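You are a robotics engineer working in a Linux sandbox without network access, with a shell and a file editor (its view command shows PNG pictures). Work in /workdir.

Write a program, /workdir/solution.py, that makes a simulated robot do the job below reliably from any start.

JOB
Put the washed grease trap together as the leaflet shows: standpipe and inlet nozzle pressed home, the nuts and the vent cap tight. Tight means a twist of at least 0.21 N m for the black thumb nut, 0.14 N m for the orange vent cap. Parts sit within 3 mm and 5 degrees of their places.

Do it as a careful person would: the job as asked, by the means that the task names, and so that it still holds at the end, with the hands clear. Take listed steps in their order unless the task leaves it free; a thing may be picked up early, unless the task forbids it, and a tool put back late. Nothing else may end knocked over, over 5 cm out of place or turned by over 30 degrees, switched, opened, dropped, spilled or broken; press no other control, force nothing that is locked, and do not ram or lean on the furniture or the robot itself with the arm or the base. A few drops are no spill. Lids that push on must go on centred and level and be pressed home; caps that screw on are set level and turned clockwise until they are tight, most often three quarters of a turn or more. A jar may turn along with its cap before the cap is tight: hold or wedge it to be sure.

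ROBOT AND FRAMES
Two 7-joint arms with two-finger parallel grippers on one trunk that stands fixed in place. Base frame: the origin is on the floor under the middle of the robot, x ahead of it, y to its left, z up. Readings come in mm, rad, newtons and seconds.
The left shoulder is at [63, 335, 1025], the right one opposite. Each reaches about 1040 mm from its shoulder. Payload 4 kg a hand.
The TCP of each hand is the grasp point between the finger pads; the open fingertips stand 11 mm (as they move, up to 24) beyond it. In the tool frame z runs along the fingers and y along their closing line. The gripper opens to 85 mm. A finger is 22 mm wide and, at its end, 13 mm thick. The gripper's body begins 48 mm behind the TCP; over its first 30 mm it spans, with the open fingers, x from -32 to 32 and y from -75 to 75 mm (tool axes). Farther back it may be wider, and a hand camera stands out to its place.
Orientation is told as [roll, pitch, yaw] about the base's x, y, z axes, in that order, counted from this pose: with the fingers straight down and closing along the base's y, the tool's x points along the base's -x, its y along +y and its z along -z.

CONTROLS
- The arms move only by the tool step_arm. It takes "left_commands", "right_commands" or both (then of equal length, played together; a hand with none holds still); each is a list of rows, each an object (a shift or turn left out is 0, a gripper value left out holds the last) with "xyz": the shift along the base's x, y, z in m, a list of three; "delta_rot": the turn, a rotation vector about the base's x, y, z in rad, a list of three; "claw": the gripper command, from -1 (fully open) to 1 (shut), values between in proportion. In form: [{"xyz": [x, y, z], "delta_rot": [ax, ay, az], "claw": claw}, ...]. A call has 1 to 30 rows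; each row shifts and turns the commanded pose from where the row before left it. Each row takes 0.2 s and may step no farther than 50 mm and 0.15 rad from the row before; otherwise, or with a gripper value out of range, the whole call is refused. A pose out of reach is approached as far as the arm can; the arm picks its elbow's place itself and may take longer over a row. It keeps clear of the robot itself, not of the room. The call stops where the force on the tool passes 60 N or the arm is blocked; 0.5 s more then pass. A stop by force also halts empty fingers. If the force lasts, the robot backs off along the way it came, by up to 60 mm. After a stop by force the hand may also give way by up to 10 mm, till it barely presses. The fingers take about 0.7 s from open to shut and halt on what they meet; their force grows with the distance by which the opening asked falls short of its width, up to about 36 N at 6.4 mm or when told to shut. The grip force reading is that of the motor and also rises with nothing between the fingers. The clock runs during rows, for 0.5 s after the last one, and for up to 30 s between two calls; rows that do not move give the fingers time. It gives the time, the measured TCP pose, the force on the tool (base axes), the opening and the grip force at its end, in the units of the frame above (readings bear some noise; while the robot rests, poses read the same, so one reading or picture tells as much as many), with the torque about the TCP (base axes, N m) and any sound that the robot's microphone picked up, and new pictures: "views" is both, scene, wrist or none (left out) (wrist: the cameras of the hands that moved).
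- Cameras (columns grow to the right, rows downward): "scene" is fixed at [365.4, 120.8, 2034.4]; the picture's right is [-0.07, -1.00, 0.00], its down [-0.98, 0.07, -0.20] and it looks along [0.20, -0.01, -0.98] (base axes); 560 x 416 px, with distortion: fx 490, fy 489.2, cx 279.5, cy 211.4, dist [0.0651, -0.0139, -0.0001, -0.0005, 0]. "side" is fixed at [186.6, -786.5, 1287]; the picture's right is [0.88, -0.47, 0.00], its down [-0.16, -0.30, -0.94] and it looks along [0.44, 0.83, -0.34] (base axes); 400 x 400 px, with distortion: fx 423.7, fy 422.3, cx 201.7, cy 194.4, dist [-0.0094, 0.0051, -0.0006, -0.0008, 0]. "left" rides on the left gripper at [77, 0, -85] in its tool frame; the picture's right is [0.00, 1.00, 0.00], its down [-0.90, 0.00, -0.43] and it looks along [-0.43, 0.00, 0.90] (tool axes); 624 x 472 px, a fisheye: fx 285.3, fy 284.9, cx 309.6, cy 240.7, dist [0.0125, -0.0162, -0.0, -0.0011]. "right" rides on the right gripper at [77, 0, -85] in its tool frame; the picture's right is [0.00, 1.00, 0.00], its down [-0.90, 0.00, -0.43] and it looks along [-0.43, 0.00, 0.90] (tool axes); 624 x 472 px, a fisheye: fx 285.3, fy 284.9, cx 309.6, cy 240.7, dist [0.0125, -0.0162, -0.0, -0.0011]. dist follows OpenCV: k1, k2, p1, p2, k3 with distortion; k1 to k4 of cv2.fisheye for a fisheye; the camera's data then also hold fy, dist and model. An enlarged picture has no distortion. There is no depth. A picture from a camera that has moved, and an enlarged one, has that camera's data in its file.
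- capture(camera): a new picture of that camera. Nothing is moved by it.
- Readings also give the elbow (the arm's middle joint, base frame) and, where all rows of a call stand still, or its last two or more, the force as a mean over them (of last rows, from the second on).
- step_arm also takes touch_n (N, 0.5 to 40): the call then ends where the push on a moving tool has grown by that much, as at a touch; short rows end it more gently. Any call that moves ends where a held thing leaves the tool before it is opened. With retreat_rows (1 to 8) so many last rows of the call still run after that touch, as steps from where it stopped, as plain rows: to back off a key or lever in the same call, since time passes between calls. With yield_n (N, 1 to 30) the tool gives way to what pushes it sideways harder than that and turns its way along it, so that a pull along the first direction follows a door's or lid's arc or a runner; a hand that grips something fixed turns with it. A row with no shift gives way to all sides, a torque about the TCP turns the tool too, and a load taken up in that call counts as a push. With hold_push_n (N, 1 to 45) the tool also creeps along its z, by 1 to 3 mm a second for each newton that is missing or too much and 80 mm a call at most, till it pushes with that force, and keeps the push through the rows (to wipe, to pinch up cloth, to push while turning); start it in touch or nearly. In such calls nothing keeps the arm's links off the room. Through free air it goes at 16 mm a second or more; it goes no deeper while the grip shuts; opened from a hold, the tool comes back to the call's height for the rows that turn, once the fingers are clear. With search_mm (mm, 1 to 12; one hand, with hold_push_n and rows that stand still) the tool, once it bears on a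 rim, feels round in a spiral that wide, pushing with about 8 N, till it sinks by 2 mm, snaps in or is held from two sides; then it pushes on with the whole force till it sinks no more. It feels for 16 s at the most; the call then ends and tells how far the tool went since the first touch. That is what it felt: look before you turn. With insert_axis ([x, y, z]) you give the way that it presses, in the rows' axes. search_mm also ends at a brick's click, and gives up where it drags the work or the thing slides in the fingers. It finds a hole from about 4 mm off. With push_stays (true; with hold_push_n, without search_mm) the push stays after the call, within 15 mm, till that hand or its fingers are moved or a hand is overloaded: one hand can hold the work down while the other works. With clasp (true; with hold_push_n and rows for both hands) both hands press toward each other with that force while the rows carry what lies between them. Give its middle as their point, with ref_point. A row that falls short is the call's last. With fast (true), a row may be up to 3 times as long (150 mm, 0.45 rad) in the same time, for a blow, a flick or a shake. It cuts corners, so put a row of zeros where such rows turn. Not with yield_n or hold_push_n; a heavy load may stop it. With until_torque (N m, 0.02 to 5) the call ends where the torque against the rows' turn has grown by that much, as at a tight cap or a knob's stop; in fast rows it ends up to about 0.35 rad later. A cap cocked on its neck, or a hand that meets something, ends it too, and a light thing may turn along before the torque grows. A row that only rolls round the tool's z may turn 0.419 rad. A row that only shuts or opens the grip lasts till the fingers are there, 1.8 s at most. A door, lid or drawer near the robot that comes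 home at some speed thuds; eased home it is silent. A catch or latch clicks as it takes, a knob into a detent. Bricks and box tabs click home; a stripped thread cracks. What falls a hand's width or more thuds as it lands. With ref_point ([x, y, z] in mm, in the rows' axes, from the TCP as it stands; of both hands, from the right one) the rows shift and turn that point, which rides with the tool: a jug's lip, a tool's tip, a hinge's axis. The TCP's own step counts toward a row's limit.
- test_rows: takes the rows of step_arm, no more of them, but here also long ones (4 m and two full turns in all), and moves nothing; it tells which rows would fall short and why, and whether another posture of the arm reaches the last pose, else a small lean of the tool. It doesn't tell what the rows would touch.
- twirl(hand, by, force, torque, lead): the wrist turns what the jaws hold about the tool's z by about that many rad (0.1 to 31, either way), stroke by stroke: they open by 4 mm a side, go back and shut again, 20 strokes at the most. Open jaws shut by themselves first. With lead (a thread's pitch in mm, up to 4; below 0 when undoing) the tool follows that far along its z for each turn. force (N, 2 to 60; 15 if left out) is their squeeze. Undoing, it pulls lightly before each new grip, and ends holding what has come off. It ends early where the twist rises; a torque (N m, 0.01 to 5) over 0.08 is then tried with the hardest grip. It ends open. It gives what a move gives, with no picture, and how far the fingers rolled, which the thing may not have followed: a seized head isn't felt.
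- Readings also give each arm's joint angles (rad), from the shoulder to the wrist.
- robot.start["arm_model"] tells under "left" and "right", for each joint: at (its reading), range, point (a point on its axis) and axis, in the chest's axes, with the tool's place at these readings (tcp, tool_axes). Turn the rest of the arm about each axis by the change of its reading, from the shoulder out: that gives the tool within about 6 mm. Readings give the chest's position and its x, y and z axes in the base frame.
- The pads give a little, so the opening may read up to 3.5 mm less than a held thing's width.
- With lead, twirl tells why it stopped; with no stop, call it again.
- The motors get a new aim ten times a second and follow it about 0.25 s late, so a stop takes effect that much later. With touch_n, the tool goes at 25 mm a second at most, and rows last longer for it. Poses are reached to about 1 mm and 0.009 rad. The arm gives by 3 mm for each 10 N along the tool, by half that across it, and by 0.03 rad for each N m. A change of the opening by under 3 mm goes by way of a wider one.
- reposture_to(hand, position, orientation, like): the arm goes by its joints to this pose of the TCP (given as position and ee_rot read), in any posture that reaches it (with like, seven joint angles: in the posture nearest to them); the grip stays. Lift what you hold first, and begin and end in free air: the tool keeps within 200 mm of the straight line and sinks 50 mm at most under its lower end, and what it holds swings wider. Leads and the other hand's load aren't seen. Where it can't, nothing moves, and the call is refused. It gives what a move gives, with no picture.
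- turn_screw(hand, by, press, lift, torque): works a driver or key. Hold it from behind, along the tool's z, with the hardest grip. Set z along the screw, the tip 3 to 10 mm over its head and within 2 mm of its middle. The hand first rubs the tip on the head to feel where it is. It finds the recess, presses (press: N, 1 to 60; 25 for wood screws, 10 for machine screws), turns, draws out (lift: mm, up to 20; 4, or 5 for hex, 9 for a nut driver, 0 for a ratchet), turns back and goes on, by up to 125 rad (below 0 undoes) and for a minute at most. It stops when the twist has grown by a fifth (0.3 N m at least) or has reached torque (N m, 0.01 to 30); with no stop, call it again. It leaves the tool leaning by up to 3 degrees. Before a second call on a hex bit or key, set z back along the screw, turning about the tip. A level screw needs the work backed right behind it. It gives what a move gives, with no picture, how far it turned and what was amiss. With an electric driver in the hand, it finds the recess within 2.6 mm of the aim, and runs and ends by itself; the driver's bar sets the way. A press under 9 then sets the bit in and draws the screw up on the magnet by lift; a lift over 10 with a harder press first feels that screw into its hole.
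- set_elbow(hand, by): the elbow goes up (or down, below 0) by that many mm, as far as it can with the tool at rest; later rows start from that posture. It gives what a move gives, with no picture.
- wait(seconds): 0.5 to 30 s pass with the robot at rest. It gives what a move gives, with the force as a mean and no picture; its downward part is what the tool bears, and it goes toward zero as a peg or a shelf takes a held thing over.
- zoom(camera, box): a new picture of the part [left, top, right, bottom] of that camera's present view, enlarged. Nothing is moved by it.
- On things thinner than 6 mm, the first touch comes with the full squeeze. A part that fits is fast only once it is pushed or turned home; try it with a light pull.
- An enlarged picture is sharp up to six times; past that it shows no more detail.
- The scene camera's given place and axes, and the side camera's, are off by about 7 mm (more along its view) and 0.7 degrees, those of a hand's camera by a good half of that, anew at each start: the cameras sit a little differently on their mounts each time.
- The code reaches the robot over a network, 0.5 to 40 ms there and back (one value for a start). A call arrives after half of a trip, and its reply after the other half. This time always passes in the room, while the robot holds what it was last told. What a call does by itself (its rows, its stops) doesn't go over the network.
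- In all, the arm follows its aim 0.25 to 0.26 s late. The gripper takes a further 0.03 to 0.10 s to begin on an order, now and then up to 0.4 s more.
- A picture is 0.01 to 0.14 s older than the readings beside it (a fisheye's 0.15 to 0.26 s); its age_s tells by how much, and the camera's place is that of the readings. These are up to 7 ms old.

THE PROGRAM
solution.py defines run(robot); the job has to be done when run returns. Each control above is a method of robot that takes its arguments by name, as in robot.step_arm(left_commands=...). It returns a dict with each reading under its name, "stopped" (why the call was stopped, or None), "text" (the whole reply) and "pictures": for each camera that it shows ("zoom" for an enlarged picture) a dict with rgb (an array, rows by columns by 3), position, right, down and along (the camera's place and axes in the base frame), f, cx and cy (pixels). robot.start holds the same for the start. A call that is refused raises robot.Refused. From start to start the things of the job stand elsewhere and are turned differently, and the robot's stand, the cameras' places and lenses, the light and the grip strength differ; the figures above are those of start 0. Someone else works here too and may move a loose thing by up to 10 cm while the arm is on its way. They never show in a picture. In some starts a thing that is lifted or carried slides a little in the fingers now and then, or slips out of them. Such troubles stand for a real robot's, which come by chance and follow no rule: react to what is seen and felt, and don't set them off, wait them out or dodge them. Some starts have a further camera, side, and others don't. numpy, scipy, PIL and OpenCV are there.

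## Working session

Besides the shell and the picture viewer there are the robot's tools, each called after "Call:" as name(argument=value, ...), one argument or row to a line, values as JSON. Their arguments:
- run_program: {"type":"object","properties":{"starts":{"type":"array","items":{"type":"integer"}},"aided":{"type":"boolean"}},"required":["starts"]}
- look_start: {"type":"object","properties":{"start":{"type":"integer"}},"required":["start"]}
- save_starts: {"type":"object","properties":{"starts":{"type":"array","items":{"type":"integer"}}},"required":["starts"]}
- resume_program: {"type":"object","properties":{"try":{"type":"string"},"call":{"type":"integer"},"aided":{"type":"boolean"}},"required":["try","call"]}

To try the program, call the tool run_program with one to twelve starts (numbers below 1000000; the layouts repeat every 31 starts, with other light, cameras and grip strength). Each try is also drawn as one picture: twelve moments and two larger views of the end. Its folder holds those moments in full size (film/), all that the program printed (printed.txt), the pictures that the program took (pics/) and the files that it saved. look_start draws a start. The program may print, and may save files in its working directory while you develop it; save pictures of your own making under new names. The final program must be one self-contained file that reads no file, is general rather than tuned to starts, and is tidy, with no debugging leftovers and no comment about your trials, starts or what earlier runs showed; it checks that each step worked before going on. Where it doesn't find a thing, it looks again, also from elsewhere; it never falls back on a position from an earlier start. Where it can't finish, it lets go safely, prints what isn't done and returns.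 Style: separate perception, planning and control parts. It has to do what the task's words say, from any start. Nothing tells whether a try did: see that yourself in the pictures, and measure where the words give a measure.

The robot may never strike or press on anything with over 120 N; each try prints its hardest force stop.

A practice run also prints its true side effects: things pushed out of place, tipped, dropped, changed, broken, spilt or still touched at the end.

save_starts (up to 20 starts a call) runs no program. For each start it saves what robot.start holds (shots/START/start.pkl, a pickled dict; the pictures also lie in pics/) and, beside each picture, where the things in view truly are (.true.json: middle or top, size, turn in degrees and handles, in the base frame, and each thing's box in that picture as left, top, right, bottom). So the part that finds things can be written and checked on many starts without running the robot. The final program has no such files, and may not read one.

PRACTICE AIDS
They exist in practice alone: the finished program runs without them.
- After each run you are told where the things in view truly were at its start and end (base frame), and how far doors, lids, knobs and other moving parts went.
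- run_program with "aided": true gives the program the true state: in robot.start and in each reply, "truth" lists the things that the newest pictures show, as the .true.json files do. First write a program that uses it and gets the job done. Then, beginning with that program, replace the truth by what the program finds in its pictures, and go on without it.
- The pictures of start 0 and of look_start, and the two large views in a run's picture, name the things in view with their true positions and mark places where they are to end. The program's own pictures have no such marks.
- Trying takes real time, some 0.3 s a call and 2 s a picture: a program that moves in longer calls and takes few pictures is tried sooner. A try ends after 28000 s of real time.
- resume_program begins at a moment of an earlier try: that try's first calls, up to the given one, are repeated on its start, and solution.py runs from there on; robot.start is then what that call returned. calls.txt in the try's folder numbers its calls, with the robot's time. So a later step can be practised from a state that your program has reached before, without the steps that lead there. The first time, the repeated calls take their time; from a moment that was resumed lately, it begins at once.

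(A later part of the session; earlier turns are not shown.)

Call:
run_program(
  starts=[26,27,28,29,30,56,40],
)

```text
start 26: the program ran to its end; ended at 1729 s after 1034 calls; force stops 0; side effects: none; picture: runs/034_start26/film.png
truly, at the start (base frame, mm): steel grease trap tank middle [592.0, -35.0, 912.0], turned -93.0 degrees; green baffle middle [582.0, -243.0, 901.0], turned -90.0 degrees; yellow baffle middle [582.0, -333.0, 901.0], turned -90.0 degrees; green baffle middle [582.0, -288.0, 901.0], turned -90.0 degrees; red siphon bell middle [567.0, -548.0, 866.0], turned -105.0 degrees; steel strainer basket middle [732.0, -300.0, 875.0], turned 0.0 degrees; grey trap lid middle [710.0, 315.0, 859.0], turned -90.0 degrees; white standpipe middle [830.0, -375.0, 884.0], turned -98.0 degrees; black thumb nut middle [646.0, 560.0, 848.0], turned -10.0 degrees; black thumb nut middle [474.0, 269.0, 848.0], turned -26.0 degrees; black thumb nut middle [474.0, 368.0, 848.0], turned 31.0 degrees; black thumb nut middle [536.0, 234.0, 852.0], turned -66.0 degrees; blue inlet nozzle middle [602.0, -413.0, 871.0], turned -60.0 degrees; orange vent cap middle [586.0, 562.0, 849.0], turned 77.0 degrees; grey draining tray middle [642.0, -345.0, 857.0], turned -90.0 degrees; blue draining tray middle [652.0, 315.0, 846.0], turned -90.0 degrees
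truly, at the end (base frame, mm): steel grease trap tank middle [592.0, -35.0, 912.0], turned -93.0 degrees; green baffle middle [595.0, 0.0, 904.0], turned -92.0 degrees; yellow baffle middle [593.0, -39.0, 904.0], turned -93.0 degrees; green baffle middle [591.0, -76.0, 904.0], turned -93.0 degrees; red siphon bell middle [588.0, -123.0, 916.0], turned 12.0 degrees; steel strainer basket middle [594.0, 49.0, 926.0], turned -93.0 degrees; grey trap lid middle [591.0, -34.0, 980.0], turned -93.0 degrees; white standpipe middle [588.0, -123.0, 891.0], turned -12.0 degrees; black thumb nut middle [503.0, -136.0, 978.0], turned -121.0 degrees; black thumb nut middle [671.0, -143.0, 978.0], turned -56.0 degrees; black thumb nut middle [681.0, 66.0, 978.0], turned -27.0 degrees; black thumb nut middle [513.0, 74.0, 978.0], turned -125.0 degrees; blue inlet nozzle middle [595.0, 49.0, 996.0], turned -3.0 degrees; orange vent cap middle [587.0, -122.0, 982.0], turned -1.0 degrees

start 27: the program ran to its end; ended at 1748 s after 1023 calls; force stops 0; side effects: none; picture: runs/034_start27/film.png
truly, at the start (base frame, mm): steel grease trap tank middle [576.0, 127.0, 912.0], turned -90.0 degrees; green baffle middle [582.0, -93.0, 901.0], turned -90.0 degrees; yellow baffle middle [582.0, -183.0, 901.0], turned -90.0 degrees; green baffle middle [582.0, -138.0, 901.0], turned -90.0 degrees; red siphon bell middle [657.0, -296.0, 870.0], turned 51.0 degrees; steel strainer basket middle [732.0, -150.0, 875.0], turned 0.0 degrees; grey trap lid middle [710.0, 465.0, 859.0], turned -90.0 degrees; white standpipe middle [730.0, -255.0, 888.0], turned -67.0 degrees; black thumb nut middle [577.0, 352.0, 852.0], turned 94.0 degrees; black thumb nut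 middle [507.0, 559.0, 852.0], turned 110.0 degrees; black thumb nut middle [508.0, 479.0, 852.0], turned -110.0 degrees; black thumb nut middle [511.0, 652.0, 848.0], turned 76.0 degrees; blue inlet nozzle middle [483.0, -311.0, 867.0], turned -83.0 degrees; orange vent cap middle [561.0, 524.0, 853.0], turned -28.0 degrees
truly, at the end (base frame, mm): steel grease trap tank middle [576.0, 127.0, 912.0], turned -90.0 degrees; green baffle middle [577.0, 160.0, 904.0], turned -90.0 degrees; yellow baffle middle [576.0, 123.0, 904.0], turned -90.0 degrees; green baffle middle [577.0, 84.0, 904.0], turned -90.0 degrees; steel strainer basket middle [576.0, 210.0, 926.0], turned -90.0 degrees; grey trap lid middle [577.0, 126.0, 980.0], turned -90.0 degrees; white standpipe middle [577.0, 39.0, 891.0], turned -16.0 degrees; black thumb nut middle [492.0, 231.0, 978.0], turned -20.0 degrees; black thumb nut middle [660.0, 232.0, 978.0], turned 58.0 degrees; black thumb nut middle [661.0, 22.0, 978.0], turned -174.0 degrees; black thumb nut middle [493.0, 21.0, 978.0], turned -82.0 degrees; blue inlet nozzle middle [577.0, 209.0, 996.0], turned -38.0 degrees; orange vent cap middle [577.0, 38.0, 982.0], turned -73.0 degrees

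start 28: the program ran to its end; ended at 1969 s after 1130 calls; force stops 0; side effects: none; picture: runs/034_start28/film.png
truly, at the start (base frame, mm): steel grease trap tank middle [610.0, -86.0, 912.0], turned -92.0 degrees; green baffle middle [582.0, -293.0, 901.0], turned -90.0 degrees; yellow baffle middle [582.0, -383.0, 901.0], turned -90.0 degrees; green baffle middle [582.0, -338.0, 901.0], turned -90.0 degrees; red siphon bell middle [698.0, -619.0, 866.0], turned -67.0 degrees; steel strainer basket middle [732.0, -350.0, 875.0], turned 0.0 degrees; grey trap lid middle [710.0, 265.0, 859.0], turned -90.0 degrees; white standpipe middle [791.0, -565.0, 884.0], turned 16.0 degrees; black thumb nut middle [533.0, 135.0, 852.0], turned -104.0 degrees; black thumb nut middle [583.0, 206.0, 852.0], turned 159.0 degrees; black thumb nut middle [535.0, 453.0, 848.0], turned -93.0 degrees; black thumb nut middle [518.0, 282.0, 852.0], turned 135.0 degrees; blue inlet nozzle middle [522.0, -545.0, 867.0], turned -149.0 degrees; orange vent cap middle [571.0, 514.0, 849.0], turned -136.0 degrees; blue draining tray middle [652.0, 265.0, 846.0], turned -90.0 degrees
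truly, at the end (base frame, mm): steel grease trap tank middle [609.0, -85.0, 912.0], turned -92.0 degrees; green baffle middle [611.0, -51.0, 904.0], turned -92.0 degrees; yellow baffle middle [608.0, -88.0, 904.0], turned -92.0 degrees; green baffle middle [609.0, -127.0, 904.0], turned -92.0 degrees; steel strainer basket middle [611.0, -2.0, 926.0], turned 88.0 degrees; grey trap lid middle [609.0, -85.0, 980.0], turned -91.0 degrees; white standpipe middle [607.0, -173.0, 891.0], turned -61.0 degrees; black thumb nut middle [528.0, 22.0, 978.0], turned 172.0 degrees; black thumb nut middle [690.0, -192.0, 978.0], turned 91.0 degrees; black thumb nut middle [522.0, -188.0, 978.0], turned 83.0 degrees; black thumb nut middle [696.0, 18.0, 978.0], turned 66.0 degrees; blue inlet nozzle middle [611.0, -2.0, 996.0], turned -90.0 degrees; orange vent cap middle [608.0, -173.0, 982.0], turned -166.0 degrees
the siphon bell is not between the fingers; looking again
the lid slipped out of the fingers; looking again
the thumb nut or something beside it was touched too early; looking again

start 29: the program ran to its end; ended at 1797 s after 1059 calls; force stops 0; side effects: none; picture: runs/034_start29/film.png
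truly, at the start (base frame, mm): steel grease trap tank middle [572.0, -91.0, 912.0], turned 89.0 degrees; green baffle middle [582.0, -293.0, 901.0], turned -90.0 degrees; yellow baffle middle [582.0, -383.0, 901.0], turned -90.0 degrees; green baffle middle [582.0, -338.0, 901.0], turned -90.0 degrees; red siphon bell middle [705.0, -481.0, 870.0], turned -126.0 degrees; steel strainer basket middle [732.0, -350.0, 875.0], turned 0.0 degrees; grey trap lid middle [710.0, 265.0, 859.0], turned -90.0 degrees; white standpipe middle [704.0, -573.0, 884.0], turned 111.0 degrees; black thumb nut middle [557.0, 298.0, 852.0], turned 129.0 degrees; black thumb nut middle [534.0, 472.0, 848.0], turned -65.0 degrees; black thumb nut middle [560.0, 249.0, 852.0], turned 89.0 degrees; black thumb nut middle [473.0, 282.0, 848.0], turned -172.0 degrees; blue inlet nozzle middle [578.0, -512.0, 871.0], turned 67.0 degrees; orange vent cap middle [470.0, 417.0, 849.0], turned 129.0 degrees; grey draining tray middle [642.0, -395.0, 857.0], turned -90.0 degrees
truly, at the end (base frame, mm): steel grease trap tank middle [572.0, -91.0, 912.0], turned 89.0 degrees; green baffle middle [571.0, -125.0, 904.0], turned -91.0 degrees; yellow baffle middle [573.0, -87.0, 904.0], turned -91.0 degrees; green baffle middle [573.0, -48.0, 904.0], turned -91.0 degrees; red siphon bell middle [573.0, -4.0, 916.0], turned -37.0 degrees; steel strainer basket middle [570.0, -174.0, 926.0], turned 89.0 degrees; grey trap lid middle [573.0, -91.0, 980.0], turned 89.0 degrees; white standpipe middle [573.0, -3.0, 891.0], turned -159.0 degrees; black thumb nut middle [486.0, -194.0, 978.0], turned 47.0 degrees; black thumb nut middle [657.0, 13.0, 978.0], turned -136.0 degrees; black thumb nut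 middle [654.0, -197.0, 978.0], turned 7.0 degrees; black thumb nut middle [489.0, 16.0, 978.0], turned 121.0 degrees; blue inlet nozzle middle [572.0, -174.0, 996.0], turned 126.0 degrees; orange vent cap middle [575.0, -3.0, 982.0], turned 99.0 degrees

start 30: the program ran to its end; ended at 1768 s after 1040 calls; force stops 0; side effects: none; picture: runs/034_start30/film.png
truly, at the start (base frame, mm): steel grease trap tank middle [610.0, 113.0, 912.0], turned -87.0 degrees; green baffle middle [582.0, -93.0, 901.0], turned -90.0 degrees; yellow baffle middle [582.0, -183.0, 901.0], turned -90.0 degrees; green baffle middle [582.0, -138.0, 901.0], turned -90.0 degrees; red siphon bell middle [645.0, -265.0, 870.0], turned -92.0 degrees; steel strainer basket middle [732.0, -150.0, 875.0], turned 0.0 degrees; grey trap lid middle [710.0, 465.0, 859.0], turned -90.0 degrees; white standpipe middle [820.0, -369.0, 884.0], turned -155.0 degrees; black thumb nut middle [565.0, 330.0, 852.0], turned -5.0 degrees; black thumb nut middle [569.0, 407.0, 852.0], turned -15.0 degrees; black thumb nut middle [525.0, 699.0, 848.0], turned 153.0 degrees; black thumb nut middle [509.0, 516.0, 852.0], turned 104.0 degrees; blue inlet nozzle middle [630.0, -344.0, 867.0], turned 57.0 degrees; orange vent cap middle [470.0, 574.0, 849.0], turned 139.0 degrees
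truly, at the end (base frame, mm): steel grease trap tank middle [610.0, 113.0, 912.0], turned -87.0 degrees; green baffle middle [608.0, 146.0, 904.0], turned -87.0 degrees; yellow baffle middle [611.0, 108.0, 904.0], turned -87.0 degrees; green baffle middle [613.0, 72.0, 904.0], turned -87.0 degrees; red siphon bell middle [615.0, 26.0, 916.0], turned 0.0 degrees; steel strainer basket middle [606.0, 197.0, 926.0], turned -87.0 degrees; grey trap lid middle [609.0, 113.0, 980.0], turned -87.0 degrees; white standpipe middle [615.0, 25.0, 891.0], turned -62.0 degrees; black thumb nut middle [520.0, 213.0, 978.0], turned -146.0 degrees; black thumb nut middle [700.0, 13.0, 978.0], turned -76.0 degrees; black thumb nut middle [532.0, 4.0, 978.0], turned 25.0 degrees; black thumb nut middle [688.0, 222.0, 978.0], turned 51.0 degrees; blue inlet nozzle middle [604.0, 196.0, 996.0], turned 134.0 degrees; orange vent cap middle [613.0, 25.0, 982.0], turned 112.0 degrees

start 56: the program ran to its end; ended at 1042 s after 625 calls; force stops 0; side effects: none; picture: runs/034_start56/film.png
truly, at the start (base frame, mm): steel grease trap tank middle [678.0, 65.0, 912.0], turned -90.0 degrees; green baffle middle [632.0, -143.0, 901.0], turned -90.0 degrees; yellow baffle middle [632.0, -233.0, 901.0], turned -90.0 degrees; green baffle middle [632.0, -188.0, 901.0], turned -90.0 degrees; red siphon bell middle [726.0, -462.0, 866.0], turned 8.0 degrees; steel strainer basket middle [782.0, -200.0, 875.0], turned 0.0 degrees; grey trap lid middle [760.0, 415.0, 859.0], turned -90.0 degrees; white standpipe middle [800.0, -327.0, 888.0], turned -163.0 degrees; black thumb nut middle [592.0, 295.0, 852.0], turned -90.0 degrees; black thumb nut middle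 [546.0, 624.0, 848.0], turned 95.0 degrees; black thumb nut middle [561.0, 423.0, 852.0], turned 153.0 degrees; black thumb nut middle [606.0, 647.0, 848.0], turned 56.0 degrees; blue inlet nozzle middle [531.0, -311.0, 867.0], turned 161.0 degrees; orange vent cap middle [607.0, 476.0, 853.0], turned 175.0 degrees
truly, at the end (base frame, mm): steel grease trap tank middle [678.0, 65.0, 912.0], turned -90.0 degrees; green baffle middle [677.0, 99.0, 904.0], turned -90.0 degrees; yellow baffle middle [678.0, 61.0, 904.0], turned -90.0 degrees; green baffle middle [679.0, 23.0, 904.0], turned -90.0 degrees; steel strainer basket middle [678.0, 150.0, 926.0], turned -90.0 degrees; grey trap lid middle [677.0, 66.0, 980.0], turned -90.0 degrees; black thumb nut middle [594.0, 170.0, 978.0], turned 144.0 degrees; black thumb nut middle [546.0, 624.0, 848.0], turned 95.0 degrees; black thumb nut middle [561.0, 423.0, 852.0], turned 153.0 degrees; black thumb nut middle [606.0, 647.0, 848.0], turned 56.0 degrees; blue inlet nozzle middle [531.0, -311.0, 867.0], turned 161.0 degrees; orange vent cap middle [607.0, 476.0, 853.0], turned 174.0 degrees
the thumb nut is not where it was; looking again
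the thumb nut is not where it was; looking again
the thumb nut is not where it was; looking again
the thumb nut is not where it was; looking again
Stopped: the thumb nut is not where it was. Not done: thumb nut, thumb nut, thumb nut, vent cap, inlet nozzle.

start 40: the program ran to its end; ended at 1862 s after 1057 calls; force stops 0; side effects: none; picture: runs/034_start40/film.png
truly, at the start (base frame, mm): steel grease trap tank middle [644.0, 17.0, 912.0], turned -89.0 degrees; green baffle middle [632.0, -193.0, 901.0], turned -90.0 degrees; yellow baffle middle [632.0, -283.0, 901.0], turned -90.0 degrees; green baffle middle [632.0, -238.0, 901.0], turned -90.0 degrees; red siphon bell middle [668.0, -384.0, 870.0], turned -36.0 degrees; steel strainer basket middle [782.0, -250.0, 875.0], turned 0.0 degrees; grey trap lid middle [760.0, 365.0, 859.0], turned -90.0 degrees; white standpipe middle [759.0, -516.0, 884.0], turned -127.0 degrees; black thumb nut middle [592.0, 245.0, 852.0], turned -90.0 degrees; black thumb nut middle [523.0, 285.0, 848.0], turned 24.0 degrees; black thumb nut middle [573.0, 374.0, 852.0], turned -57.0 degrees; black thumb nut middle [523.0, 479.0, 848.0], turned -66.0 degrees; blue inlet nozzle middle [532.0, -361.0, 867.0], turned 73.0 degrees; orange vent cap middle [677.0, 597.0, 849.0], turned -48.0 degrees; grey draining tray middle [692.0, -295.0, 857.0], turned -90.0 degrees
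truly, at the end (base frame, mm): steel grease trap tank middle [643.0, 17.0, 912.0], turned -89.0 degrees; green baffle middle [642.0, 51.0, 904.0], turned -89.0 degrees; yellow baffle middle [642.0, 13.0, 904.0], turned -89.0 degrees; green baffle middle [644.0, -25.0, 904.0], turned -89.0 degrees; red siphon bell middle [644.0, -72.0, 916.0], turned 54.0 degrees; steel strainer basket middle [641.0, 100.0, 926.0], turned -89.0 degrees; grey trap lid middle [642.0, 16.0, 980.0], turned -89.0 degrees; white standpipe middle [644.0, -71.0, 891.0], turned -21.0 degrees; black thumb nut middle [557.0, 120.0, 978.0], turned 129.0 degrees; black thumb nut middle [728.0, -87.0, 978.0], turned 5.0 degrees; black thumb nut middle [725.0, 123.0, 978.0], turned -124.0 degrees; black thumb nut middle [560.0, -90.0, 978.0], turned -146.0 degrees; blue inlet nozzle middle [641.0, 99.0, 996.0], turned 74.0 degrees; orange vent cap middle [644.0, -72.0, 982.0], turned -107.0 degrees
```

View /workdir/runs/034_start56/film.png

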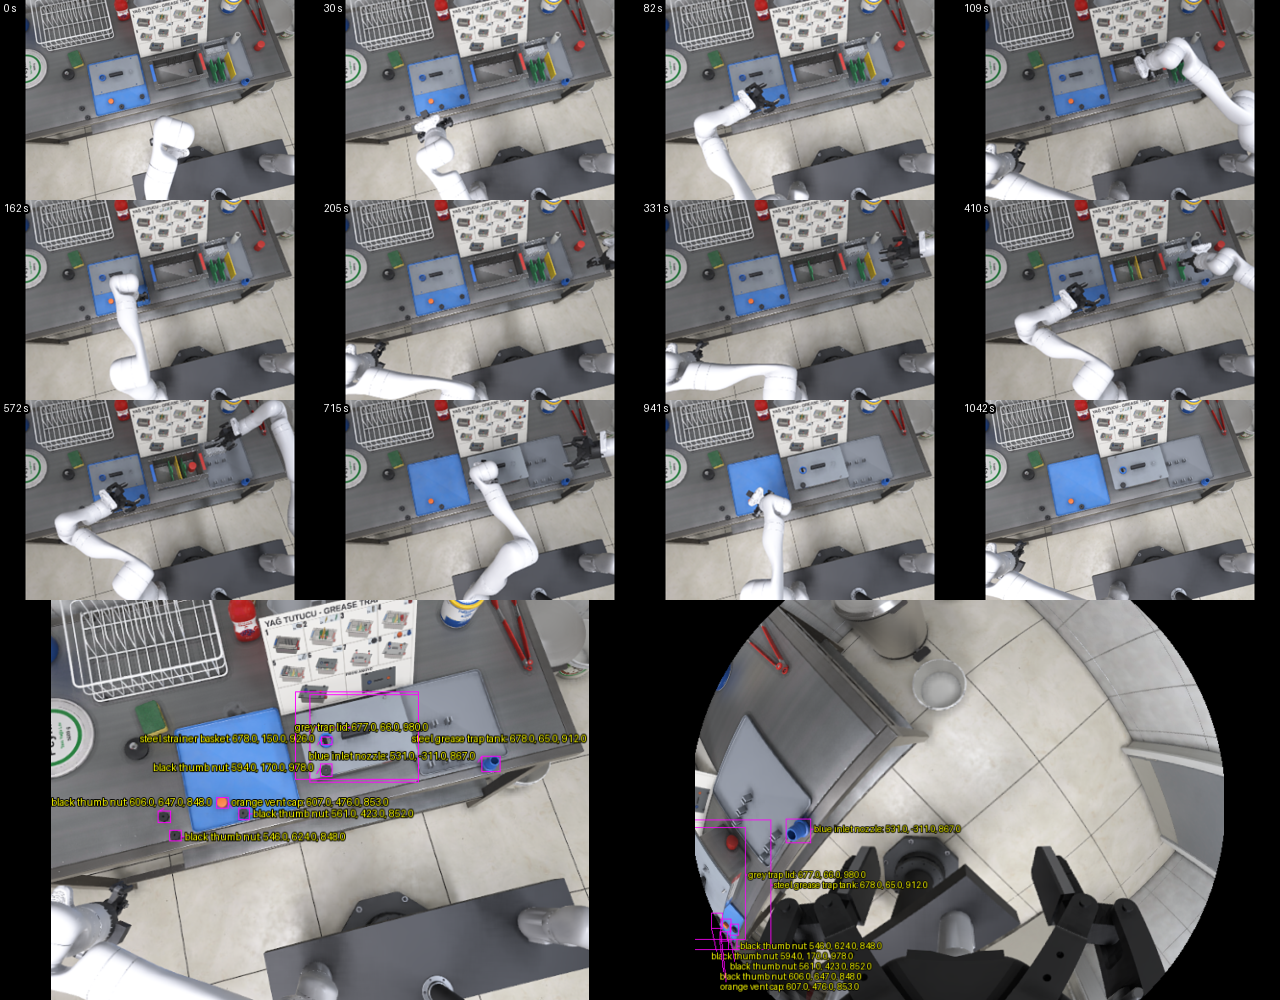

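```bash
cd /workdir; ls runs/034_start56; ls runs/034_start56/pics | tail -60 | grep png | tr '\n' ' '; tail -110 runs/034_start56/calls.txt | awk '{printf "%s:%s:%s ", $1,$2,$4}'; cat dev/mont.py
```

```text
calls.txt
film
film.png
pics
printed.txt
solution.py
504_zoom.png 506_left.png 508_zoom.png 511_zoom.png 522_zoom.png 526_zoom.png 590_zoom.png 593_zoom.png 597_zoom.png 601_left.png 607_left.png 610_left.png 613_left.png 616_left.png 620_left.png 624_left.png 627_left.png 630_left.png 634_left.png 638_left.png 642_left.png 645_left.png 648_left.png 651_left.png 656_left.png 660_left.png 663_left.png 666_left.png 669_left.png 673_left.png 516:805.2:step_arm 517:806.1:step_arm 518:810.0:step_arm 519:810.9:step_arm 520:814.6:step_arm 521:815.5:step_arm 522:819.2:step_arm 523:820.7:step_arm 524:824.0:step_arm 525:825.0:step_arm 526:828.1:step_arm 527:829.0:step_arm 528:834.6:step_arm 529:835.5:step_arm 530:836.7:step_arm 531:837.6:step_arm 532:845.5:step_arm 533:846.5:step_arm 534:848.4:step_arm 535:849.5:step_arm 536:856.7:step_arm 537:857.6:step_arm 538:859.5:step_arm 539:860.5:step_arm 540:861.4:step_arm 541:862.4:step_arm 542:863.7:step_arm 543:864.7:wait 544:864.7:zoom 545:865.9:step_arm 546:866.9:wait 547:867.0:zoom 548:867.7:step_arm 549:874.0:step_arm 550:875.1:wait 551:875.1:zoom 552:881.7:step_arm 553:884.5:step_arm 554:885.5:wait 555:885.6:capture 556:892.0:step_arm 557:893.1:step_arm 558:895.6:step_arm 559:896.7:wait 560:896.7:capture 561:898.8:step_arm 562:899.9:wait 563:899.9:capture 564:903.0:step_arm 565:904.1:wait 566:904.1:capture 567:906.9:step_arm 568:907.9:wait 569:907.9:capture 570:919.8:step_arm 571:924.4:step_arm 572:925.4:wait 573:925.4:capture 574:926.6:step_arm 575:929.5:step_arm 576:930.5:wait 577:930.6:capture 578:932.7:step_arm 579:933.8:wait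 580:933.8:capture 581:936.9:step_arm 582:937.9:wait 583:938.0:capture 584:940.7:step_arm 585:941.7:wait 586:941.8:capture 587:957.2:step_arm 588:961.4:step_arm 589:962.4:wait 590:962.5:capture 591:963.6:step_arm 592:966.2:step_arm 593:967.2:wait 594:967.2:capture 595:969.4:step_arm 596:970.4:wait 597:970.4:capture 598:973.6:step_arm 599:974.6:wait 600:974.6:capture 601:977.4:step_arm 602:978.4:wait 603:978.4:capture 604:995.7:step_arm 605:1000.1:step_arm 606:1001.1:wait 607:1001.1:capture 608:1002.3:step_arm 609:1004.8:step_arm 610:1005.9:wait 611:1005.9:capture 612:1008.0:step_arm 613:1009.1:wait 614:1009.1:capture 615:1012.2:step_arm 616:1013.3:wait 617:1013.3:capture 618:1016.0:step_arm 619:1017.1:wait 620:1017.1:capture 621:1031.8:step_arm 622:1036.5:step_arm 623:1037.5:wait 624:1037.6:capture 625:1041.9:step_arm import sys
from PIL import Image
def mont(files,out,cols=2,scale=1):
    ims=[Image.open(f).convert('RGB') if isinstance(f,str) else Image.fromarray(f) for f in files]
    ims=[i.resize((int(i.width*scale),int(i.height*scale)),Image.LANCZOS) for i in ims]
    w=max(i.width for i in ims);h=max(i.height for i in ims)
    rows=(len(ims)+cols-1)//cols
    M=Image.new('RGB',(w*cols,h*rows))
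    for k,i in enumerate(ims): M.paste(i,((k%cols)*w,(k//cols)*h))
    M.save(out)
if __name__=='__main__':
    mont(sys.argv[4:],sys.argv[1],int(sys.argv[2]),float(sys.argv[3]))
```

```bash
cd /workdir && cat dev/p3_see.py
```

```text
# ---------------------------------------------------------------------------
# Perception
# ---------------------------------------------------------------------------

HUES = {"red": (0, 11), "orange": (21, 9), "yellow": (49, 11), "green": (140, 30),
        "blue": (216, 28)}
CAMERA_ERROR = np.array([4.0, 4.0, 6.0, 0.007, 0.007, 0.007])


def nudge(six):
    """A small shift and turn as a pose."""
    return pose(rotation(six[3:]), six[:3])


def white_balance(rgb):
    """Gains that make the steel and the tiles grey."""
    pixels = rgb[::3, ::3].reshape(-1, 3).astype(np.float32)
    pixels = pixels[(pixels.min(axis=1) > 45) & (pixels.max(axis=1) < 190)]
    pixels = pixels[np.ptp(pixels, axis=1) < 0.25 * pixels.max(axis=1)]
    if len(pixels) < 200:
        return np.ones(3, np.float32)
    return 1 / np.median(pixels / pixels.mean(axis=1, keepdims=True), axis=0)


class Camera:
    """What is known of a camera beyond its given data: its colour cast and mounting error."""

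    def __init__(self, picture):
        self.picture = picture
        self.gains = white_balance(picture["rgb"])
        self.gauge(np.zeros(6))

    def gauge(self, error):
        self.error = error
        self.offset = nudge(error)


class Screens:
    """Solids that may stand between an eye and what it looks at."""

    def __init__(self, solids):
        self.solids = list(solids)
        self.middles = np.array([solid.frame[:3, 3] for solid in solids]).reshape(-1, 3)
        self.radii = np.array([length(solid.half) for solid in solids])

    def hide(self, eye, points):
        middle = points.mean(axis=0)
        way = middle - eye
        share = np.clip((self.middles - eye) @ way / (way @ way), 0, 1)
        beside = np.linalg.norm(self.middles - eye - share[:, None] * way, axis=1)
        near = beside < self.radii + np.linalg.norm(points - middle, axis=1).max()
        ways = np.ascontiguousarray((points - eye).T)
        hidden = np.zeros(len(points), bool)
        for solid in itertools.compress(self.solids, near):
            hidden |= solid.hides(eye, ways)
        return hidden


class View:
    """A picture with its camera's geometry, and the solids that stand in its way."""

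    def __init__(self, picture, camera, screens=()):
        self.data = picture
        self.camera = camera
        self.screens = Screens(screens)
        self.rgb = picture["rgb"].astype(np.float32) * camera.gains
        axes = np.column_stack([picture[name] for name in ("right", "down", "along")])
        self.given = pose(Rotation.from_matrix(axes).as_matrix(), picture["position"])
        self.channels = {}

    @property
    def frame(self):
        return self.given @ self.camera.offset

    @property
    def eye(self):
        return self.frame[:3, 3]

    def behind(self, solids):
        """The same picture, with further solids in its way."""
        view = copy.copy(self)
        view.screens = Screens(self.screens.solids + solids)
        return view

    def project(self, points, frame=None):
        """The pixels of points; those behind the camera land far outside the picture."""
        frame = self.frame if frame is None else frame
        local = (np.asarray(points) - frame[:3, 3]) @ frame[:3, :3]
        depth = np.maximum(local[..., 2], 1e-3)
        x, y = local[..., 0] / depth, local[..., 1] / depth
        data = self.data
        if data.get("model") == "fisheye":
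            radius = np.maximum(np.hypot(x, y), 1e-9)
            angle = np.arctan(radius)
            scale = angle * np.polyval([*data["dist"][::-1], 1], angle ** 2) / radius
            scale = np.where(angle < 1.08, scale, 100.0)
            x, y = x * scale, y * scale
        elif data.get("model") == "radial":
            k1, k2, p1, p2, k3 = data["dist"]
            r2 = np.minimum(x * x + y * y, 1.0)
            scale = 1 + r2 * (k1 + r2 * (k2 + r2 * k3))
            x, y = (x * scale + 2 * p1 * x * y + p2 * (r2 + 2 * x * x),
                    y * scale + p1 * (r2 + 2 * y * y) + 2 * p2 * x * y)
        return np.stack([data["cx"] + data["f"] * x,
                         data["cy"] + data.get("fy", data["f"]) * y], axis=-1)

    def contains(self, pixels, border=3):
        rows, columns = self.rgb.shape[:2]
        return ((pixels > border) & (pixels < [columns - 1 - border, rows - 1 - border])).all(-1)

    def sees(self, points):
        seen = self.contains(self.project(points))
        if seen.any():
            seen[seen] = ~self.screens.hide(self.eye, points[seen])
        return seen

    def pixels_per_mm(self, point):
        return self.data["f"] / length(point - self.eye)

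    def channel(self, colour, latitude=1.6):
        """An image that is high where that colour is; a clear step in it is about 0.5."""
        if (colour, latitude) not in self.channels:
            if colour in HUES:
                hue, saturation, value = cv2.split(cv2.cvtColor(self.rgb, cv2.COLOR_RGB2HSV))
                middle, spread = HUES[colour]
                off = ((hue - middle + 180) % 360 - 180) / (spread * latitude)
                image = saturation * value / (value + 20) * np.exp(-0.5 * off ** 4)
            elif colour == "white":
                image = np.log(self.rgb.min(axis=2) + 15)
            elif colour == "hole":
                image = -np.log(self.rgb[..., 0] + 15)
            else:
                image = -np.log(self.rgb.max(axis=2) + 15)
            self.channels[colour, latitude] = image.astype(np.float32)
        return self.channels[colour, latitude]

    def has_colour(self, points, colour):
        """Which points fall on that colour, or within a few pixels of it."""
        key = (colour, "patches")
        if key not in self.channels:
            image = self.channel(colour, 1.0)
            if colour not in HUES:
                image = image - cv2.blur(image, (71, 71))
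            self.channels[key] = cv2.dilate(image, np.ones((5, 5))) > 0.17
        return lookup(self.channels[key], self.project(points))

    def steps(self, colour):
        """The height of the steps in a channel along columns and rows, blurred over 2.5 mm."""
        key = (colour, "steps")
        if key not in self.channels:
            blur = max(1.0, 2.5 * self.data["f"] / (self.eye[2] - BENCH))
            rows, columns = np.gradient(cv2.GaussianBlur(self.channel(colour), (0, 0), blur))
            self.channels[key] = 2.5 * blur * np.dstack([columns, rows])
        return self.channels[key]


def lookup(image, pixels):
    """The image's values at the nearest pixels."""
    index = np.clip(np.rint(pixels), 0, np.array(image.shape[1::-1]) - 1).astype(int)
    return image[index[..., 1], index[..., 0]]


@dataclass
class Outline:
    """Points along a part's outline in one view: in the part's frame, with their
    outward normals in the picture and the colours by which they show."""

    points: np.ndarray
    normals: np.ndarray
    colours: np.ndarray


def outline(view, kind, frame, spacing=2.5):
    """The visible outline of a part that lies at this pose."""
    pieces = []
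    for piece in kind.pieces:
        corners = piece.solid.corners()
        pixels = np.clip(view.project(apply(frame, corners)), -1e5, 1e5).astype(np.float32)
        order = cv2.convexHull(pixels, returnPoints=False)[:, 0]
        pieces.append((piece, corners[order], pixels[order]))
    points, normals, colours = [np.zeros((0, 3))], [np.zeros((0, 2))], []
    from_above = apply(inverse(frame), view.eye)[2]
    for piece, loop, hull in pieces:
        if len(loop) < 3 or (piece.mark and from_above < loop[0, 2] + 5):
            continue
        sides = np.roll(loop, -1, axis=0) - loop
        ends = np.cumsum(np.linalg.norm(sides, axis=1))
        count = max(16, int(ends[-1] / spacing))
        run = (np.arange(count) + 0.5) * ends[-1] / count
        index = np.searchsorted(ends, run)
        tangent = unit(sides[index])
        local = loop[index] + sides[index] - tangent * (ends[index] - run)[:, None]
        pixels = view.project(apply(frame, local))
        along = unit(view.project(apply(frame, local + 0.1 * tangent)) - pixels)
        normal = np.column_stack([along[:, 1], -along[:, 0]])
        if cv2.contourArea(hull, oriented=True) < 0:
            normal = -normal
        keep = view.sees(apply(frame, local))
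        for other, other_loop, other_hull in pieces:
            lower = piece.mark and loop[0, 2] > other_loop[:, 2].max() - 1
            if other is not piece and not other.mark and not lower and len(other_hull) > 2:
                outside = pixels + 1.5 * normal
                keep &= [cv2.pointPolygonTest(other_hull, (float(u), float(v)), False) < 0
                         for u, v in outside]
        points.append(local[keep])
        normals.append(normal[keep])
        colours += [piece.colour] * int(keep.sum())
    return Outline(np.vstack(points), np.vstack(normals), np.array(colours))


def find_edges(view, line, frame, reach):
    """For each outline point, the best edge within reach (pixels) along its normal,
    and whether there is one."""
    pixels = view.project(apply(frame, line.points))
    steps = np.arange(-reach - 2, reach + 2.01, 0.5)
    probes = pixels[:, None] + steps[:, None] * line.normals[:, None]
    fall = np.zeros(probes.shape[:2])
    for colour in set(line.colours):
        mine = line.colours == colour
        profile = map_coordinates(view.channel(colour), [probes[mine, :, 1], probes[mine, :, 0]],
                                  order=1, mode="nearest")
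        slope = -2 * gaussian_filter1d(profile, 1.6, axis=1, order=1, mode="nearest")
        fall[mine] = np.maximum(slope, -slope * {"any": 1.0, "white": 0.7}.get(colour, 0.0))
    liked = fall * (1 - 0.4 * (steps / (reach + 2)) ** 2)
    best = np.argmax(liked[:, 2:-2], axis=1) + 2
    edges = pixels + steps[best, None] * line.normals
    return sharpened(view, edges, line.normals), fall[np.arange(len(best)), best] > 0.022


def sharpened(view, edges, normals):
    """Moves rough edge points to where the picture itself changes fastest."""
    steps = np.arange(-4, 4.01, 0.5)
    probes = (edges[:, None] + steps[:, None] * normals[:, None]).astype(np.float32)
    profile = cv2.remap(view.rgb, probes[..., 0], probes[..., 1], cv2.INTER_LINEAR,
                        borderMode=cv2.BORDER_REPLICATE)
    slope = gaussian_filter1d(profile, 1.4, axis=1, order=1, mode="nearest")
    change = unit(profile[:, 11:14].mean(axis=1) - profile[:, 3:6].mean(axis=1))
    steep = (slope * change[:, None]).sum(axis=2)
    best = np.argmax(steep[:, 5:-5], axis=1) + 5
    before, peak, after = (steep[np.arange(len(best)), best + k] for k in (-1, 0, 1))
    fine = np.clip(0.25 * (before - after) / np.minimum(before - 2 * peak + after, -1e-6), -.5, .5)
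    return edges + (steps[best] + fine)[:, None] * normals


@dataclass
class Fit:
    """A pose found in pictures, the share of the visible outline that bears it out,
    and how many outline points were visible."""

    frame: np.ndarray
    support: float
    count: int

    def good(self, support=0.6, count=20):
        return self.support >= support and self.count >= count


def match(views, kind, frame, reach_mm):
    """The edges that belong to a part's outline in each view."""
    matches = []
    for view in views:
        line = outline(view, kind, frame)
        if len(line.points):
            scale = view.pixels_per_mm(apply(frame, line.points.mean(axis=0)))
            edges, found = find_edges(view, line, frame, float(np.clip(reach_mm * scale, 2, 60)))
            matches.append((view, line, edges, found, scale))
    return matches


def misfit(matches, frame, camera_frame=lambda view: None):
    """How far, in mm, each found edge lies off the outline."""
    errors = [np.zeros(0)]
    for view, line, edges, found, scale in matches:
        pixels = view.project(apply(frame, line.points[found]), camera_frame(view))
        errors.append(((pixels - edges[found]) * line.normals[found]).sum(axis=1) / scale)
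    return np.concatenate(errors)


def judged(views, kind, frame):
    matches = match(views, kind, frame, 2.0)
    count = sum(len(line.points) for _, line, *_ in matches)
    close = sum(int((np.abs(misfit([m], frame)) < max(1.1, 1.3 / m[4])).sum()) for m in matches)
    return Fit(frame, close / max(count, 1), count)


def robust(errors, scale):
    """Errors weighed so that least squares on them shrugs off stray edges."""
    return np.sign(errors) * np.sqrt(np.log1p((errors / scale) ** 2))


def fit(views, kind, frame, freedom, reaches=(6, 3, 1.5, 1.0), pivot=None):
    """Refines a part's pose on its outline. Freedom gives how far it may be off along
    and about the pivot's axes; the pivot is the part's own frame if left out."""
    pivot = frame if pivot is None else pivot
    freedom = np.asarray(freedom, float)
    free = np.flatnonzero(freedom)
    held = inverse(pivot) @ frame

    def placed(values):
        six = np.zeros(6)
        six[free] = values * freedom[free]
        return pivot @ nudge(six) @ held

    values = np.zeros(len(free))
    for reach in reaches:
        matches = match(views, kind, placed(values), reach)
        values = least_squares(
            lambda v: np.concatenate([robust(misfit(matches, placed(v)), max(reach / 3, 0.4)), v]),
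            values, max_nfev=12).x
    return judged(views, kind, placed(values))


def calibrate(views, tank):
    """Finds the mounting errors of the views' cameras together with the tank's pose."""
    cameras = list({id(view.camera): view.camera for view in views}.values())

    def unpack(values):
        errors = values[3:].reshape(-1, 6) * CAMERA_ERROR
        frame = tank @ level(values[0], values[1], 0, values[2] / 140)
        return frame, {id(camera): error for camera, error in zip(cameras, errors)}

    def residuals(values, matches, scale):
        frame, errors = unpack(values)
        off = misfit(matches, frame, lambda view: view.given @ nudge(errors[id(view.camera)]))
        return np.concatenate([robust(off, scale), values[3:]])

    values = np.concatenate([np.zeros(3)] + [camera.error / CAMERA_ERROR for camera in cameras])
    for reach in (12, 8, 5, 3, 1.5, 1.0):
        matches = match(views, TANK, unpack(values)[0], reach)
        values = least_squares(residuals, values, args=(matches, max(reach / 3, 0.4)),
                               max_nfev=20).x
        for camera in cameras:
            camera.gauge(unpack(values)[1][id(camera)])
    return judged(views, TANK, unpack(values)[0])


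def grid(frame, half_x, half_y, pitch=4.0):
    """Places on the bench in a rectangle round a frame."""
    x, y = np.meshgrid(np.arange(-half_x, half_x, pitch), np.arange(-half_y, half_y, pitch))
    flat = level(*frame[:2, 3], BENCH + 2, yaw_of(frame))
    return apply(flat, np.column_stack([x.ravel(), y.ravel(), np.zeros(x.size)]))


def outline_scores(views, kind, frame, shifts):
    """How well the outline runs along edges when the part is shifted by each of the shifts."""
    total, count = np.zeros(len(shifts)), 0
    for view in views:
        line = outline(view, kind, frame, spacing=5.0)
        pixels = view.project(apply(frame, line.points) + shifts[:, None])
        count += len(line.points)
        for colour in set(line.colours):
            mine = line.colours == colour
            fall = -(lookup(view.steps(colour), pixels[:, mine]) * line.normals[mine]).sum(axis=2)
            total += np.tanh((np.abs(fall) if colour == "any" else fall) / 0.3).sum(axis=1)
    return total / (count + 40) * (2 * count >= kind.least)


def nearest_views(views, point, count=4):
    """The views that show most of what is round a point."""
    seeing = [view for view in views if view.contains(view.project(point), border=-40)]
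    return sorted(seeing, key=lambda view: -view.pixels_per_mm(point)
                  * (1.0 if view.sees(point[None])[0] else 0.7))[:count]


def coloured(views, points, colour):
    """Which points have that colour in most of the views that see them, and which are seen."""
    seen = np.array([view.sees(points) for view in views])
    hits = seen & np.array([view.has_colour(points, colour) for view in views])
    return hits.sum(axis=0) >= 0.6 * seen.sum(axis=0), seen.any(axis=0)


def likely_poses(views, kind, places, yaws, count):
    """The best few poses that have the part's first spot over one of the places."""
    places = places[np.logical_and(*coloured(views, places + UP * kind.spot[2], kind.spots[0][1]))]
    scored = []
    for yaw in yaws:
        offset = level(yaw=yaw) @ level(-kind.spot[0], -kind.spot[1])
        kept = places
        for point, colour in kind.spots[1:]:
            kept = kept[coloured(views, kept + apply(offset, point), colour)[0]]
        tiles = np.floor(kept[:, :2] / 70)
        for tile in np.unique(tiles, axis=0):
            group = kept[(tiles == tile).all(axis=1)]
            middle = group.mean(axis=0)
            frame = shifted(offset, middle)
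            near = nearest_views(views, middle + UP * kind.spot[2])
            scores = outline_scores(near, kind, frame, group - middle)
            scored += [(scores[i], shifted(offset, group[i]))
                       for i in np.argsort(-scores)[:25] if scores[i] > 0.08]
    poses, spacing = [], 18 if kind.symmetry else 9
    for _, frame in sorted(scored, key=lambda entry: -entry[0]):
        if len(poses) < count and not any(alike(kind, frame, other, spacing) for other in poses):
            poses.append(frame)
    return poses


def alike(kind, a, b, distance, angle=40 * DEG):
    """Whether two poses of a part are nearly the same."""
    turn = wrap(kind.symmetry * (yaw_of(a) - yaw_of(b))) / max(kind.symmetry, 1)
    return length((a - b)[:2, 3]) < distance and abs(turn) < angle


def apart(kind, a, b):
    """How far the points of a part lie apart, at the most, in two poses."""
    corners = kind.corners()
    return float(np.linalg.norm(apply(a, corners) - apply(b, corners), axis=1).max())


def standing(kind, sideways, height):
    """The freedom of a part that stands on something level."""
    return [sideways, sideways, height, 0, kind.sway, sideways / 70 if kind.symmetry else 0]


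def search(views, kind, places, count=1, yaws=None, height=3.0):
    """Fits of up to count things of a kind that stand on these places, the best first."""
    if not views:
        return []
    yaws = kind.yaws() if yaws is None else yaws
    span = np.abs(kind.corners()).max()
    reaches = (0.12 * span,) * bool(span > 80) + (7, 4, 2, 1.2)
    tries = count + 4 if kind.symmetry else 4 * count + 12
    fits = [fit(nearest_views(views, apply(frame, kind.spot)), kind, frame,
                standing(kind, 10, height), reaches)
            for frame in likely_poses(views, kind, places, yaws, tries)]
    found = []
    for one in sorted(fits, key=lambda one: -one.support * one.count / (one.count + 25)):
        new = not any(alike(kind, one.frame, other.frame, 25, np.pi) for other in found)
        if new and one.good(0.5, kind.least):
            found.append(one)
    for view in views:
        view.channels.clear()
    return found[:count]
```

```bash
cd /workdir/runs/034_start56/pics && python3 /workdir/dev/mont.py /tmp/m.png 3 0.75 601_left.png 607_left.png 610_left.png 613_left.png 616_left.png 620_left.png 638_left.png 656_left.png 673_left.png; for n in 601 620 638 656 673; do cat ${n}_left.json | tr -d ' \n' | cut -c1-330; echo; done
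```

```text
{"position":[565.7,408.7,1064.4],"right":[0.0078,-1.0,-0.0042],"down":[-0.4939,-0.0075,0.8696],"along":[-0.8695,-0.0047,-0.4939],"f":285.3,"cx":309.6,"cy":240.7,"fy":284.9,"dist":[0.0125,-0.0162,-0.0,-0.0011],"model":"fisheye","age_s":0.168}

{"position":[582.8,388.1,1064.0],"right":[-0.2525,-0.9676,-0.0051],"down":[-0.4765,0.1198,0.871],"along":[-0.8422,0.2224,-0.4913],"f":285.3,"cx":309.6,"cy":240.7,"fy":284.9,"dist":[0.0125,-0.0162,-0.0,-0.0011],"model":"fisheye","age_s":0.175}

{"position":[566.1,409.3,1064.1],"right":[0.0069,-0.9999,-0.0077],"down":[-0.4918,-0.01,0.8706],"along":[-0.8708,-0.0022,-0.4918],"f":285.3,"cx":309.6,"cy":240.7,"fy":284.9,"dist":[0.0125,-0.0162,-0.0,-0.0011],"model":"fisheye","age_s":0.158}

{"position":[566.8,409.7,1063.6],"right":[0.0055,-1.0,-0.0015],"down":[-0.491,-0.0041,0.8711],"along":[-0.8711,-0.004,-0.491],"f":285.3,"cx":309.6,"cy":240.7,"fy":284.9,"dist":[0.0125,-0.0162,-0.0,-0.0011],"model":"fisheye","age_s":0.179}

{"position":[584.0,388.2,1063.4],"right":[-0.2545,-0.9671,-0.0036],"down":[-0.4758,0.122,0.871],"along":[-0.8419,0.2233,-0.4912],"f":285.3,"cx":309.6,"cy":240.7,"fy":284.9,"dist":[0.0125,-0.0162,-0.0,-0.0011],"model":"fisheye","age_s":0.183}
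```

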